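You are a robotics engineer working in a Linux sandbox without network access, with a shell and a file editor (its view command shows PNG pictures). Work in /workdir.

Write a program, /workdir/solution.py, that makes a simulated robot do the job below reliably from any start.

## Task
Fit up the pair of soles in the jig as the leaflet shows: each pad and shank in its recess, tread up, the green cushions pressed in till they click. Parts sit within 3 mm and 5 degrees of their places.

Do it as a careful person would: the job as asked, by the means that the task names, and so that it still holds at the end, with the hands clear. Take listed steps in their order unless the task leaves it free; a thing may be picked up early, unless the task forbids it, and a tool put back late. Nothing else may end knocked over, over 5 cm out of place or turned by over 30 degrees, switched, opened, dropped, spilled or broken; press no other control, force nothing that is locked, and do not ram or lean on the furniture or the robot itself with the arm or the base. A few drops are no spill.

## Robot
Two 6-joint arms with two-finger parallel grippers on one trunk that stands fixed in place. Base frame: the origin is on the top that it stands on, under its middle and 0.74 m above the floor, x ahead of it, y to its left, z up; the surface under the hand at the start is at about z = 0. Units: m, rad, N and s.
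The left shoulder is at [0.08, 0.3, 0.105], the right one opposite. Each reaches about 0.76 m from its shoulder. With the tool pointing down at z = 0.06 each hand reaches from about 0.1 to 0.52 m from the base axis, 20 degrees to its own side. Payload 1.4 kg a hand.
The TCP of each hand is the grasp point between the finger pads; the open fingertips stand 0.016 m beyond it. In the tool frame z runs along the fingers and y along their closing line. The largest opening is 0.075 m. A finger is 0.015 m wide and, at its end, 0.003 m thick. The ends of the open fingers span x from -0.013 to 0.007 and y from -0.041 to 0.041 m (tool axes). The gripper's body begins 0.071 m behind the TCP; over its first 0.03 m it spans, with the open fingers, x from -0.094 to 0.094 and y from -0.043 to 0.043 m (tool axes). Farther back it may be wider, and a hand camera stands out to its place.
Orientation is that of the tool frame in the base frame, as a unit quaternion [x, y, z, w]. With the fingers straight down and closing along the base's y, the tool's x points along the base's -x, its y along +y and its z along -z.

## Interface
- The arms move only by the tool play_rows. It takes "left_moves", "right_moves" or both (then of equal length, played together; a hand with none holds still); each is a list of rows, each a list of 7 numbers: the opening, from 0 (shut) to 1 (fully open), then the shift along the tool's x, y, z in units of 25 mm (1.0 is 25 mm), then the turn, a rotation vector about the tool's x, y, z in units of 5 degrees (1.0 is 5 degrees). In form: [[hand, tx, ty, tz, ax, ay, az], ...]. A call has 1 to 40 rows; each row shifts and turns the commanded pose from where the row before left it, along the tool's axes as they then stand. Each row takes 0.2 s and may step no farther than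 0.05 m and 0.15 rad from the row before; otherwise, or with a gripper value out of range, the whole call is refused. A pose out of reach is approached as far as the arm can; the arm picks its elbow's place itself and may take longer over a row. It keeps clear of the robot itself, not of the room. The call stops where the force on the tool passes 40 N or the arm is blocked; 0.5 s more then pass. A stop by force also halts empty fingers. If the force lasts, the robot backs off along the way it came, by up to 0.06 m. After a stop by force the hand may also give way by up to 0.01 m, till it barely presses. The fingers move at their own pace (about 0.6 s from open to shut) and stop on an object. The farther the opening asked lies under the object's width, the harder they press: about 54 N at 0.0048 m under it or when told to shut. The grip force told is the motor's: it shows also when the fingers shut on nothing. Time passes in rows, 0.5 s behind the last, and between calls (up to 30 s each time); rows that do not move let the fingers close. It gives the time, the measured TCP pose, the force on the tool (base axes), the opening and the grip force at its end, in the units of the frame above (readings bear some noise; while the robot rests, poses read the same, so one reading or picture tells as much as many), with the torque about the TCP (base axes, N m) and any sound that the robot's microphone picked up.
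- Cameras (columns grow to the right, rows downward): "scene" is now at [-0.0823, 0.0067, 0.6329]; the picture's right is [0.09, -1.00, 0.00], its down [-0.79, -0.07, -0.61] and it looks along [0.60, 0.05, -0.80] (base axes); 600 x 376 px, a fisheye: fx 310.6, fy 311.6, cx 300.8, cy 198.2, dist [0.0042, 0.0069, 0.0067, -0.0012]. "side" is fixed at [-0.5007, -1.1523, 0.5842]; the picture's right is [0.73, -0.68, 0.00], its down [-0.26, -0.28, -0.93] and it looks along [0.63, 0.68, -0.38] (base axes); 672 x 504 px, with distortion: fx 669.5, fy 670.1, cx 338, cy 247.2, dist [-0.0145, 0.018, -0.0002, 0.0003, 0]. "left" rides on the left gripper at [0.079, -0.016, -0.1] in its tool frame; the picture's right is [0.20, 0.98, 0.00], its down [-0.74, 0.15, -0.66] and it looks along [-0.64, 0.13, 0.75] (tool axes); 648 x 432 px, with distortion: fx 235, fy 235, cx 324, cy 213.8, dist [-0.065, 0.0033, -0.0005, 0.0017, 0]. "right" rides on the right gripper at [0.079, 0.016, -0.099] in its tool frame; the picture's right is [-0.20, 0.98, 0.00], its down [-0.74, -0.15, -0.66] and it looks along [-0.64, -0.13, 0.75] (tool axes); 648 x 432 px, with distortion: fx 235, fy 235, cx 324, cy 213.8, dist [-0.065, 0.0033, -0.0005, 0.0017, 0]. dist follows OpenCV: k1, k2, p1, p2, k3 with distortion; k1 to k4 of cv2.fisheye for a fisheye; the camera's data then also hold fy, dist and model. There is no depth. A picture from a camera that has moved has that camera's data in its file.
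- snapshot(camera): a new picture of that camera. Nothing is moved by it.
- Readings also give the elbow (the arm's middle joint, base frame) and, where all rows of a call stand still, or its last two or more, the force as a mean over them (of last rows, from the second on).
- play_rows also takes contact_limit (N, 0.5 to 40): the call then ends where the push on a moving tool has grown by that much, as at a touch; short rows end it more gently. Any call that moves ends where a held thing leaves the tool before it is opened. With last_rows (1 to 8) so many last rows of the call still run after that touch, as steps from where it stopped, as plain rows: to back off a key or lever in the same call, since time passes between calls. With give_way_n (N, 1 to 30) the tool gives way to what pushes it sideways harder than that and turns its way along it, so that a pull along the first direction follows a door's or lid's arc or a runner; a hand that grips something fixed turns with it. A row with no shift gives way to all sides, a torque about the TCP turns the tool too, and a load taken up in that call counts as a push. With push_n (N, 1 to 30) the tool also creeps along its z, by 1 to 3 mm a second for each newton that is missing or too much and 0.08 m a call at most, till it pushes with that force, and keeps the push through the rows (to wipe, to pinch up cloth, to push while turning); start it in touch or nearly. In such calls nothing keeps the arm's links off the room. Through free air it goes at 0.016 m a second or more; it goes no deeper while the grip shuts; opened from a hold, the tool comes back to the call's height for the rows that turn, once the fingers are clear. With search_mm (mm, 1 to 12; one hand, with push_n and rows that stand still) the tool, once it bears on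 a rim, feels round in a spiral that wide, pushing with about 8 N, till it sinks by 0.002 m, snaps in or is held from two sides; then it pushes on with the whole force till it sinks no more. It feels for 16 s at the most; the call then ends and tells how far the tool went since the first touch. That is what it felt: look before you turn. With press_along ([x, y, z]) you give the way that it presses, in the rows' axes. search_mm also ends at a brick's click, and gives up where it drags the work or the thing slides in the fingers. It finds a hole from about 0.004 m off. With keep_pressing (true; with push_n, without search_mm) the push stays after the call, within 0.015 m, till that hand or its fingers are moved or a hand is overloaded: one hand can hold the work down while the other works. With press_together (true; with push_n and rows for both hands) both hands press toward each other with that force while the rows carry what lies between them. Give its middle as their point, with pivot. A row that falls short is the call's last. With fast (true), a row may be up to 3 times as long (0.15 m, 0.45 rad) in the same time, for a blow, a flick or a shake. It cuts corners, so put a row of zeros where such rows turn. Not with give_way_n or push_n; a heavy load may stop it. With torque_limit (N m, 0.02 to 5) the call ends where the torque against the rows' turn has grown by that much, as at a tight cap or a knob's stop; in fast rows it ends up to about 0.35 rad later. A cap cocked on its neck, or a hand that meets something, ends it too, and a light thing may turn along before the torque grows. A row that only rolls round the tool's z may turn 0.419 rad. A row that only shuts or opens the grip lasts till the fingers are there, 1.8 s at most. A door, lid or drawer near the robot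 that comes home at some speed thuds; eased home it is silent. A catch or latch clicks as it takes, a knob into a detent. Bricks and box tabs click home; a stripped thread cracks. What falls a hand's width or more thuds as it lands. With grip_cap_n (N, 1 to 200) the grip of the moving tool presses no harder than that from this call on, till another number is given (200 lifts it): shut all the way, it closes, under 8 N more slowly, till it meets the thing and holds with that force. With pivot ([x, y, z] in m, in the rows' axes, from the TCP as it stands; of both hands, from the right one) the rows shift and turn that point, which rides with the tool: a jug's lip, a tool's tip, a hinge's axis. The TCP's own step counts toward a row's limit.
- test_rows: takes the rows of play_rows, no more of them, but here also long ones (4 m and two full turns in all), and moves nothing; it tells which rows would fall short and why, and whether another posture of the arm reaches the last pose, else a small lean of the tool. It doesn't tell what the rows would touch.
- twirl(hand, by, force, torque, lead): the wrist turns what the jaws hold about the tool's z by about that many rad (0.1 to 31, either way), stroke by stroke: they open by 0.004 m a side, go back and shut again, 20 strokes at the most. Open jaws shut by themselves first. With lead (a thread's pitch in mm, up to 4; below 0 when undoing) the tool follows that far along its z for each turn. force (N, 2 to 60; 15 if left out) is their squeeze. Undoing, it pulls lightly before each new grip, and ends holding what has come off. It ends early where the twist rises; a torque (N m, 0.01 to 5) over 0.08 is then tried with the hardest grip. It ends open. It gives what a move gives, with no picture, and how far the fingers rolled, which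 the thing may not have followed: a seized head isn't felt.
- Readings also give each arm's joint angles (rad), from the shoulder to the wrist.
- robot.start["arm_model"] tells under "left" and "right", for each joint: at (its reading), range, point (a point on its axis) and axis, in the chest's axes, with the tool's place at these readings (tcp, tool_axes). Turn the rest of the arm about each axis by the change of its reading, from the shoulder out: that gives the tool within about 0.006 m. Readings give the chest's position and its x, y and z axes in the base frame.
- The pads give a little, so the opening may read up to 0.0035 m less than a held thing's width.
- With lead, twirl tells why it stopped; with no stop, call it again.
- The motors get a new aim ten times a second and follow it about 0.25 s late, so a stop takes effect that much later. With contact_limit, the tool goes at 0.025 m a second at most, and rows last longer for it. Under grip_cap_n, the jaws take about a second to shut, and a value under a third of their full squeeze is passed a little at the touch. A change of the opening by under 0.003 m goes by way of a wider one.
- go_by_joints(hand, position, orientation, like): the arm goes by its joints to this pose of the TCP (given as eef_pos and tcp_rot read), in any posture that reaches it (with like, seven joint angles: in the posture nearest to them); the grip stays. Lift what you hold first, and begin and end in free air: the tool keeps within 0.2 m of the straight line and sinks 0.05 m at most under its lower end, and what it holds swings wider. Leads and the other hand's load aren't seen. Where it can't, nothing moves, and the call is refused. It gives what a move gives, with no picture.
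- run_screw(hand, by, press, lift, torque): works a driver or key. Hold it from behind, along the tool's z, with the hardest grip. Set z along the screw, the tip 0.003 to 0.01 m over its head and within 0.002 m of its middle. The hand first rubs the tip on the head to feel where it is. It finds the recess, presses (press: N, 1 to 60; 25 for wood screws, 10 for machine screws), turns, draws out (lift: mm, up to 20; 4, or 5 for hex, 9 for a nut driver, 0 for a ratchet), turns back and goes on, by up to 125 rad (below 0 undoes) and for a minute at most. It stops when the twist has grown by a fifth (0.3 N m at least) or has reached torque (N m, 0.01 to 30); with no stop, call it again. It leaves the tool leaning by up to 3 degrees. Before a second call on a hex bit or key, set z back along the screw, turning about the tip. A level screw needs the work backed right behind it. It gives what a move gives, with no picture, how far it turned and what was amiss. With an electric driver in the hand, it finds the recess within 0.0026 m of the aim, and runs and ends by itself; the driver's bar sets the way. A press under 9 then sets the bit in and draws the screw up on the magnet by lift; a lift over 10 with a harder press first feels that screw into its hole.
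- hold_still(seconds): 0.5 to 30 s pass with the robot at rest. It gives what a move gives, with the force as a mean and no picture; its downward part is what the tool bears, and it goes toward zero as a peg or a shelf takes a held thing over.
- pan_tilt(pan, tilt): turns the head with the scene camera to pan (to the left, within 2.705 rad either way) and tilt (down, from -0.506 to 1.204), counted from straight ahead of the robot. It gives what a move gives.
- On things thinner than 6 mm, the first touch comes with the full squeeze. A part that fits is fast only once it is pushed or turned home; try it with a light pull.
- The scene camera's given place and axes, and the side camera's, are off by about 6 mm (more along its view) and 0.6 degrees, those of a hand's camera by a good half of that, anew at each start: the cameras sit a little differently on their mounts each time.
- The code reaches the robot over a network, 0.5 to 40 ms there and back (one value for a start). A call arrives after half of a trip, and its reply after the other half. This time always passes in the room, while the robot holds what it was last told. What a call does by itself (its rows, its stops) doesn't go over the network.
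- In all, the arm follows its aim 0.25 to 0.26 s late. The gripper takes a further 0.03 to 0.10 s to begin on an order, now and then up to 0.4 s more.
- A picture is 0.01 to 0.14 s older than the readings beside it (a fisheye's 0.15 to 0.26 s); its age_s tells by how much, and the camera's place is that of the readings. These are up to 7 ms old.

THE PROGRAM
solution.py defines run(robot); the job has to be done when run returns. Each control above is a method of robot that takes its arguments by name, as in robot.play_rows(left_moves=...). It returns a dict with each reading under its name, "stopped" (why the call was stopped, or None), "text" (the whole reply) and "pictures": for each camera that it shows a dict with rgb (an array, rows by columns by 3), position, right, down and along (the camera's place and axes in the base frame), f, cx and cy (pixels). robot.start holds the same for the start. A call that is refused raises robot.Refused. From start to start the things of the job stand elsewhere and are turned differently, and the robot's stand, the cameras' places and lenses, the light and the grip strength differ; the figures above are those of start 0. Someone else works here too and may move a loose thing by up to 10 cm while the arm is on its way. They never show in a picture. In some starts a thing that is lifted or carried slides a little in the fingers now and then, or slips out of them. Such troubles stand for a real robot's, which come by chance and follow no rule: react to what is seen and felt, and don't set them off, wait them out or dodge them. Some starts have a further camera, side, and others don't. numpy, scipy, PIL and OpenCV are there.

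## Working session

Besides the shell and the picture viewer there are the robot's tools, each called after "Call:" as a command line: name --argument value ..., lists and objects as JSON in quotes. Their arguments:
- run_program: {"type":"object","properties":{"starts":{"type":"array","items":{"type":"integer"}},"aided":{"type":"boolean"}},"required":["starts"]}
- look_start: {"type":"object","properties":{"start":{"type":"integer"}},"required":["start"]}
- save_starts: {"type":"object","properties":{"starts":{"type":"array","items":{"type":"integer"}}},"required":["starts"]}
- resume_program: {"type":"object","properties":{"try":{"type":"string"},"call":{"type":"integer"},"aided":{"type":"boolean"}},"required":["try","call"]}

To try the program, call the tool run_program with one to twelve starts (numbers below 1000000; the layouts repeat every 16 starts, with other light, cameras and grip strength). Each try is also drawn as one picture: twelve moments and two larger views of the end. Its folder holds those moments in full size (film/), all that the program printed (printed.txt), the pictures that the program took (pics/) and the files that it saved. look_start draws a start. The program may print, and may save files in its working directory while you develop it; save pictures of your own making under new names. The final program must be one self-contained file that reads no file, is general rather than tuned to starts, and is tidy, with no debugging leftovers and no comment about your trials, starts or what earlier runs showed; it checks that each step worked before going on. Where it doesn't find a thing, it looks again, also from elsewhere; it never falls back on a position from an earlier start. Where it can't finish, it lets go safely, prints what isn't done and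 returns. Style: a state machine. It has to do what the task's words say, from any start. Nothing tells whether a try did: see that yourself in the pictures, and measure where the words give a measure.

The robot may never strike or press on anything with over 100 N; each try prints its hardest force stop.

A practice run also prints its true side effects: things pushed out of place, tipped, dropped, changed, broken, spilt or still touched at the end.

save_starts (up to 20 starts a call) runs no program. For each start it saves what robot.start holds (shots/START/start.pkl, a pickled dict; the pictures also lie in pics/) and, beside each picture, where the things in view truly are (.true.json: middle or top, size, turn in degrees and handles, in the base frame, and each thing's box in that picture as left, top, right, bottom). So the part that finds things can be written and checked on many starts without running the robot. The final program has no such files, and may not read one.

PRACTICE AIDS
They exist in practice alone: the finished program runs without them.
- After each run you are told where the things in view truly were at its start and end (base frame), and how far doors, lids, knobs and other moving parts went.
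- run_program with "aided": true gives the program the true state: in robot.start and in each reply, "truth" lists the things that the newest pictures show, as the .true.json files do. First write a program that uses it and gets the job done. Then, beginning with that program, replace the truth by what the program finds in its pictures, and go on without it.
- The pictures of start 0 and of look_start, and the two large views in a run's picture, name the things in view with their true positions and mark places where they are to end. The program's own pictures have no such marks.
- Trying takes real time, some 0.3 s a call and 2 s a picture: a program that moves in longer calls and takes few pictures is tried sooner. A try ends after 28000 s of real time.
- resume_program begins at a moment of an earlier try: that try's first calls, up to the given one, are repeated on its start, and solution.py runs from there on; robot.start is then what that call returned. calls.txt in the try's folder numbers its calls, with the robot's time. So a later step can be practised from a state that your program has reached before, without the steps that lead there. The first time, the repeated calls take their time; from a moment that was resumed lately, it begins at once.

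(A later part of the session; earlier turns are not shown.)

View /workdir/v/a244.png

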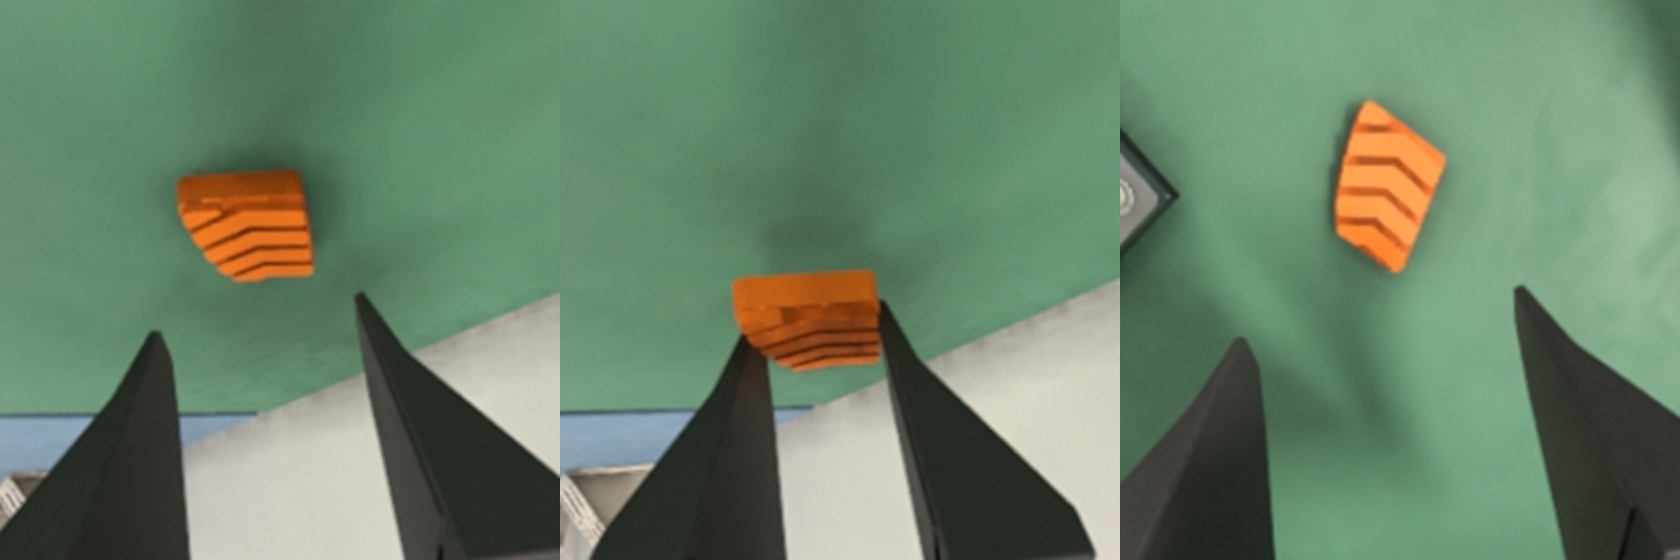

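```bash
cd /workdir; cmp solution.py solution_045.py && echo same; python3 -m py_compile solution.py && echo compiles; wc -l solution.py; grep -nE "open\(|pickle|np\.load|imread|imwrite|truth|\.save\(|TODO|DEBUG|debug|start [0-9]+|run 0[0-9]+|trial" solution.py | head -20; head -60 solution.py
```

```text
same
compiles
2162 solution.py
"""Fits up a pair of soles in their jig: midsoles, then shanks and cushions, then pads.

The head camera surveys the table. Each arm is then calibrated on the jig with its hand camera. Every item goes
through the states find, plan, pick, place, press and check, and is fetched or set down on the way where one grip
cannot take it to its place. Units are m, rad and N; a pose is a 4 x 4 matrix in the base frame.
"""
import itertools

import cv2
import numpy as np
from scipy.interpolate import CubicSpline
from scipy.ndimage import map_coordinates, median_filter
from scipy.spatial.transform import Rotation

# ---------------------------------------------------------------------------------------------- rigid motions

UP = np.array([0.0, 0.0, 1.0])


def rx(a):
    c, s = np.cos(a), np.sin(a)
    return np.array([[1, 0, 0], [0, c, -s], [0, s, c]])


def ry(a):
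    c, s = np.cos(a), np.sin(a)
    return np.array([[c, 0, s], [0, 1, 0], [-s, 0, c]])


def rz(a):
    c, s = np.cos(a), np.sin(a)
    return np.array([[c, -s, 0], [s, c, 0], [0, 0, 1]])


def rotvec(R):
    return Rotation.from_matrix(R).as_rotvec()


def rotmat(v):
    return cv2.Rodrigues(np.asarray(v, float))[0]


def pose(R, p):
    T = np.eye(4)
    T[:3, :3], T[:3, 3] = R, p
    return T


def flat(x, y, z=0.0, yaw=0.0):
    return pose(rz(yaw), [x, y, z])


def inv(T):
    return pose(T[:3, :3].T, -T[:3, :3].T @ T[:3, 3])


def apply(T, X):
    return X @ T[:3, :3].T + T[:3, 3]
```

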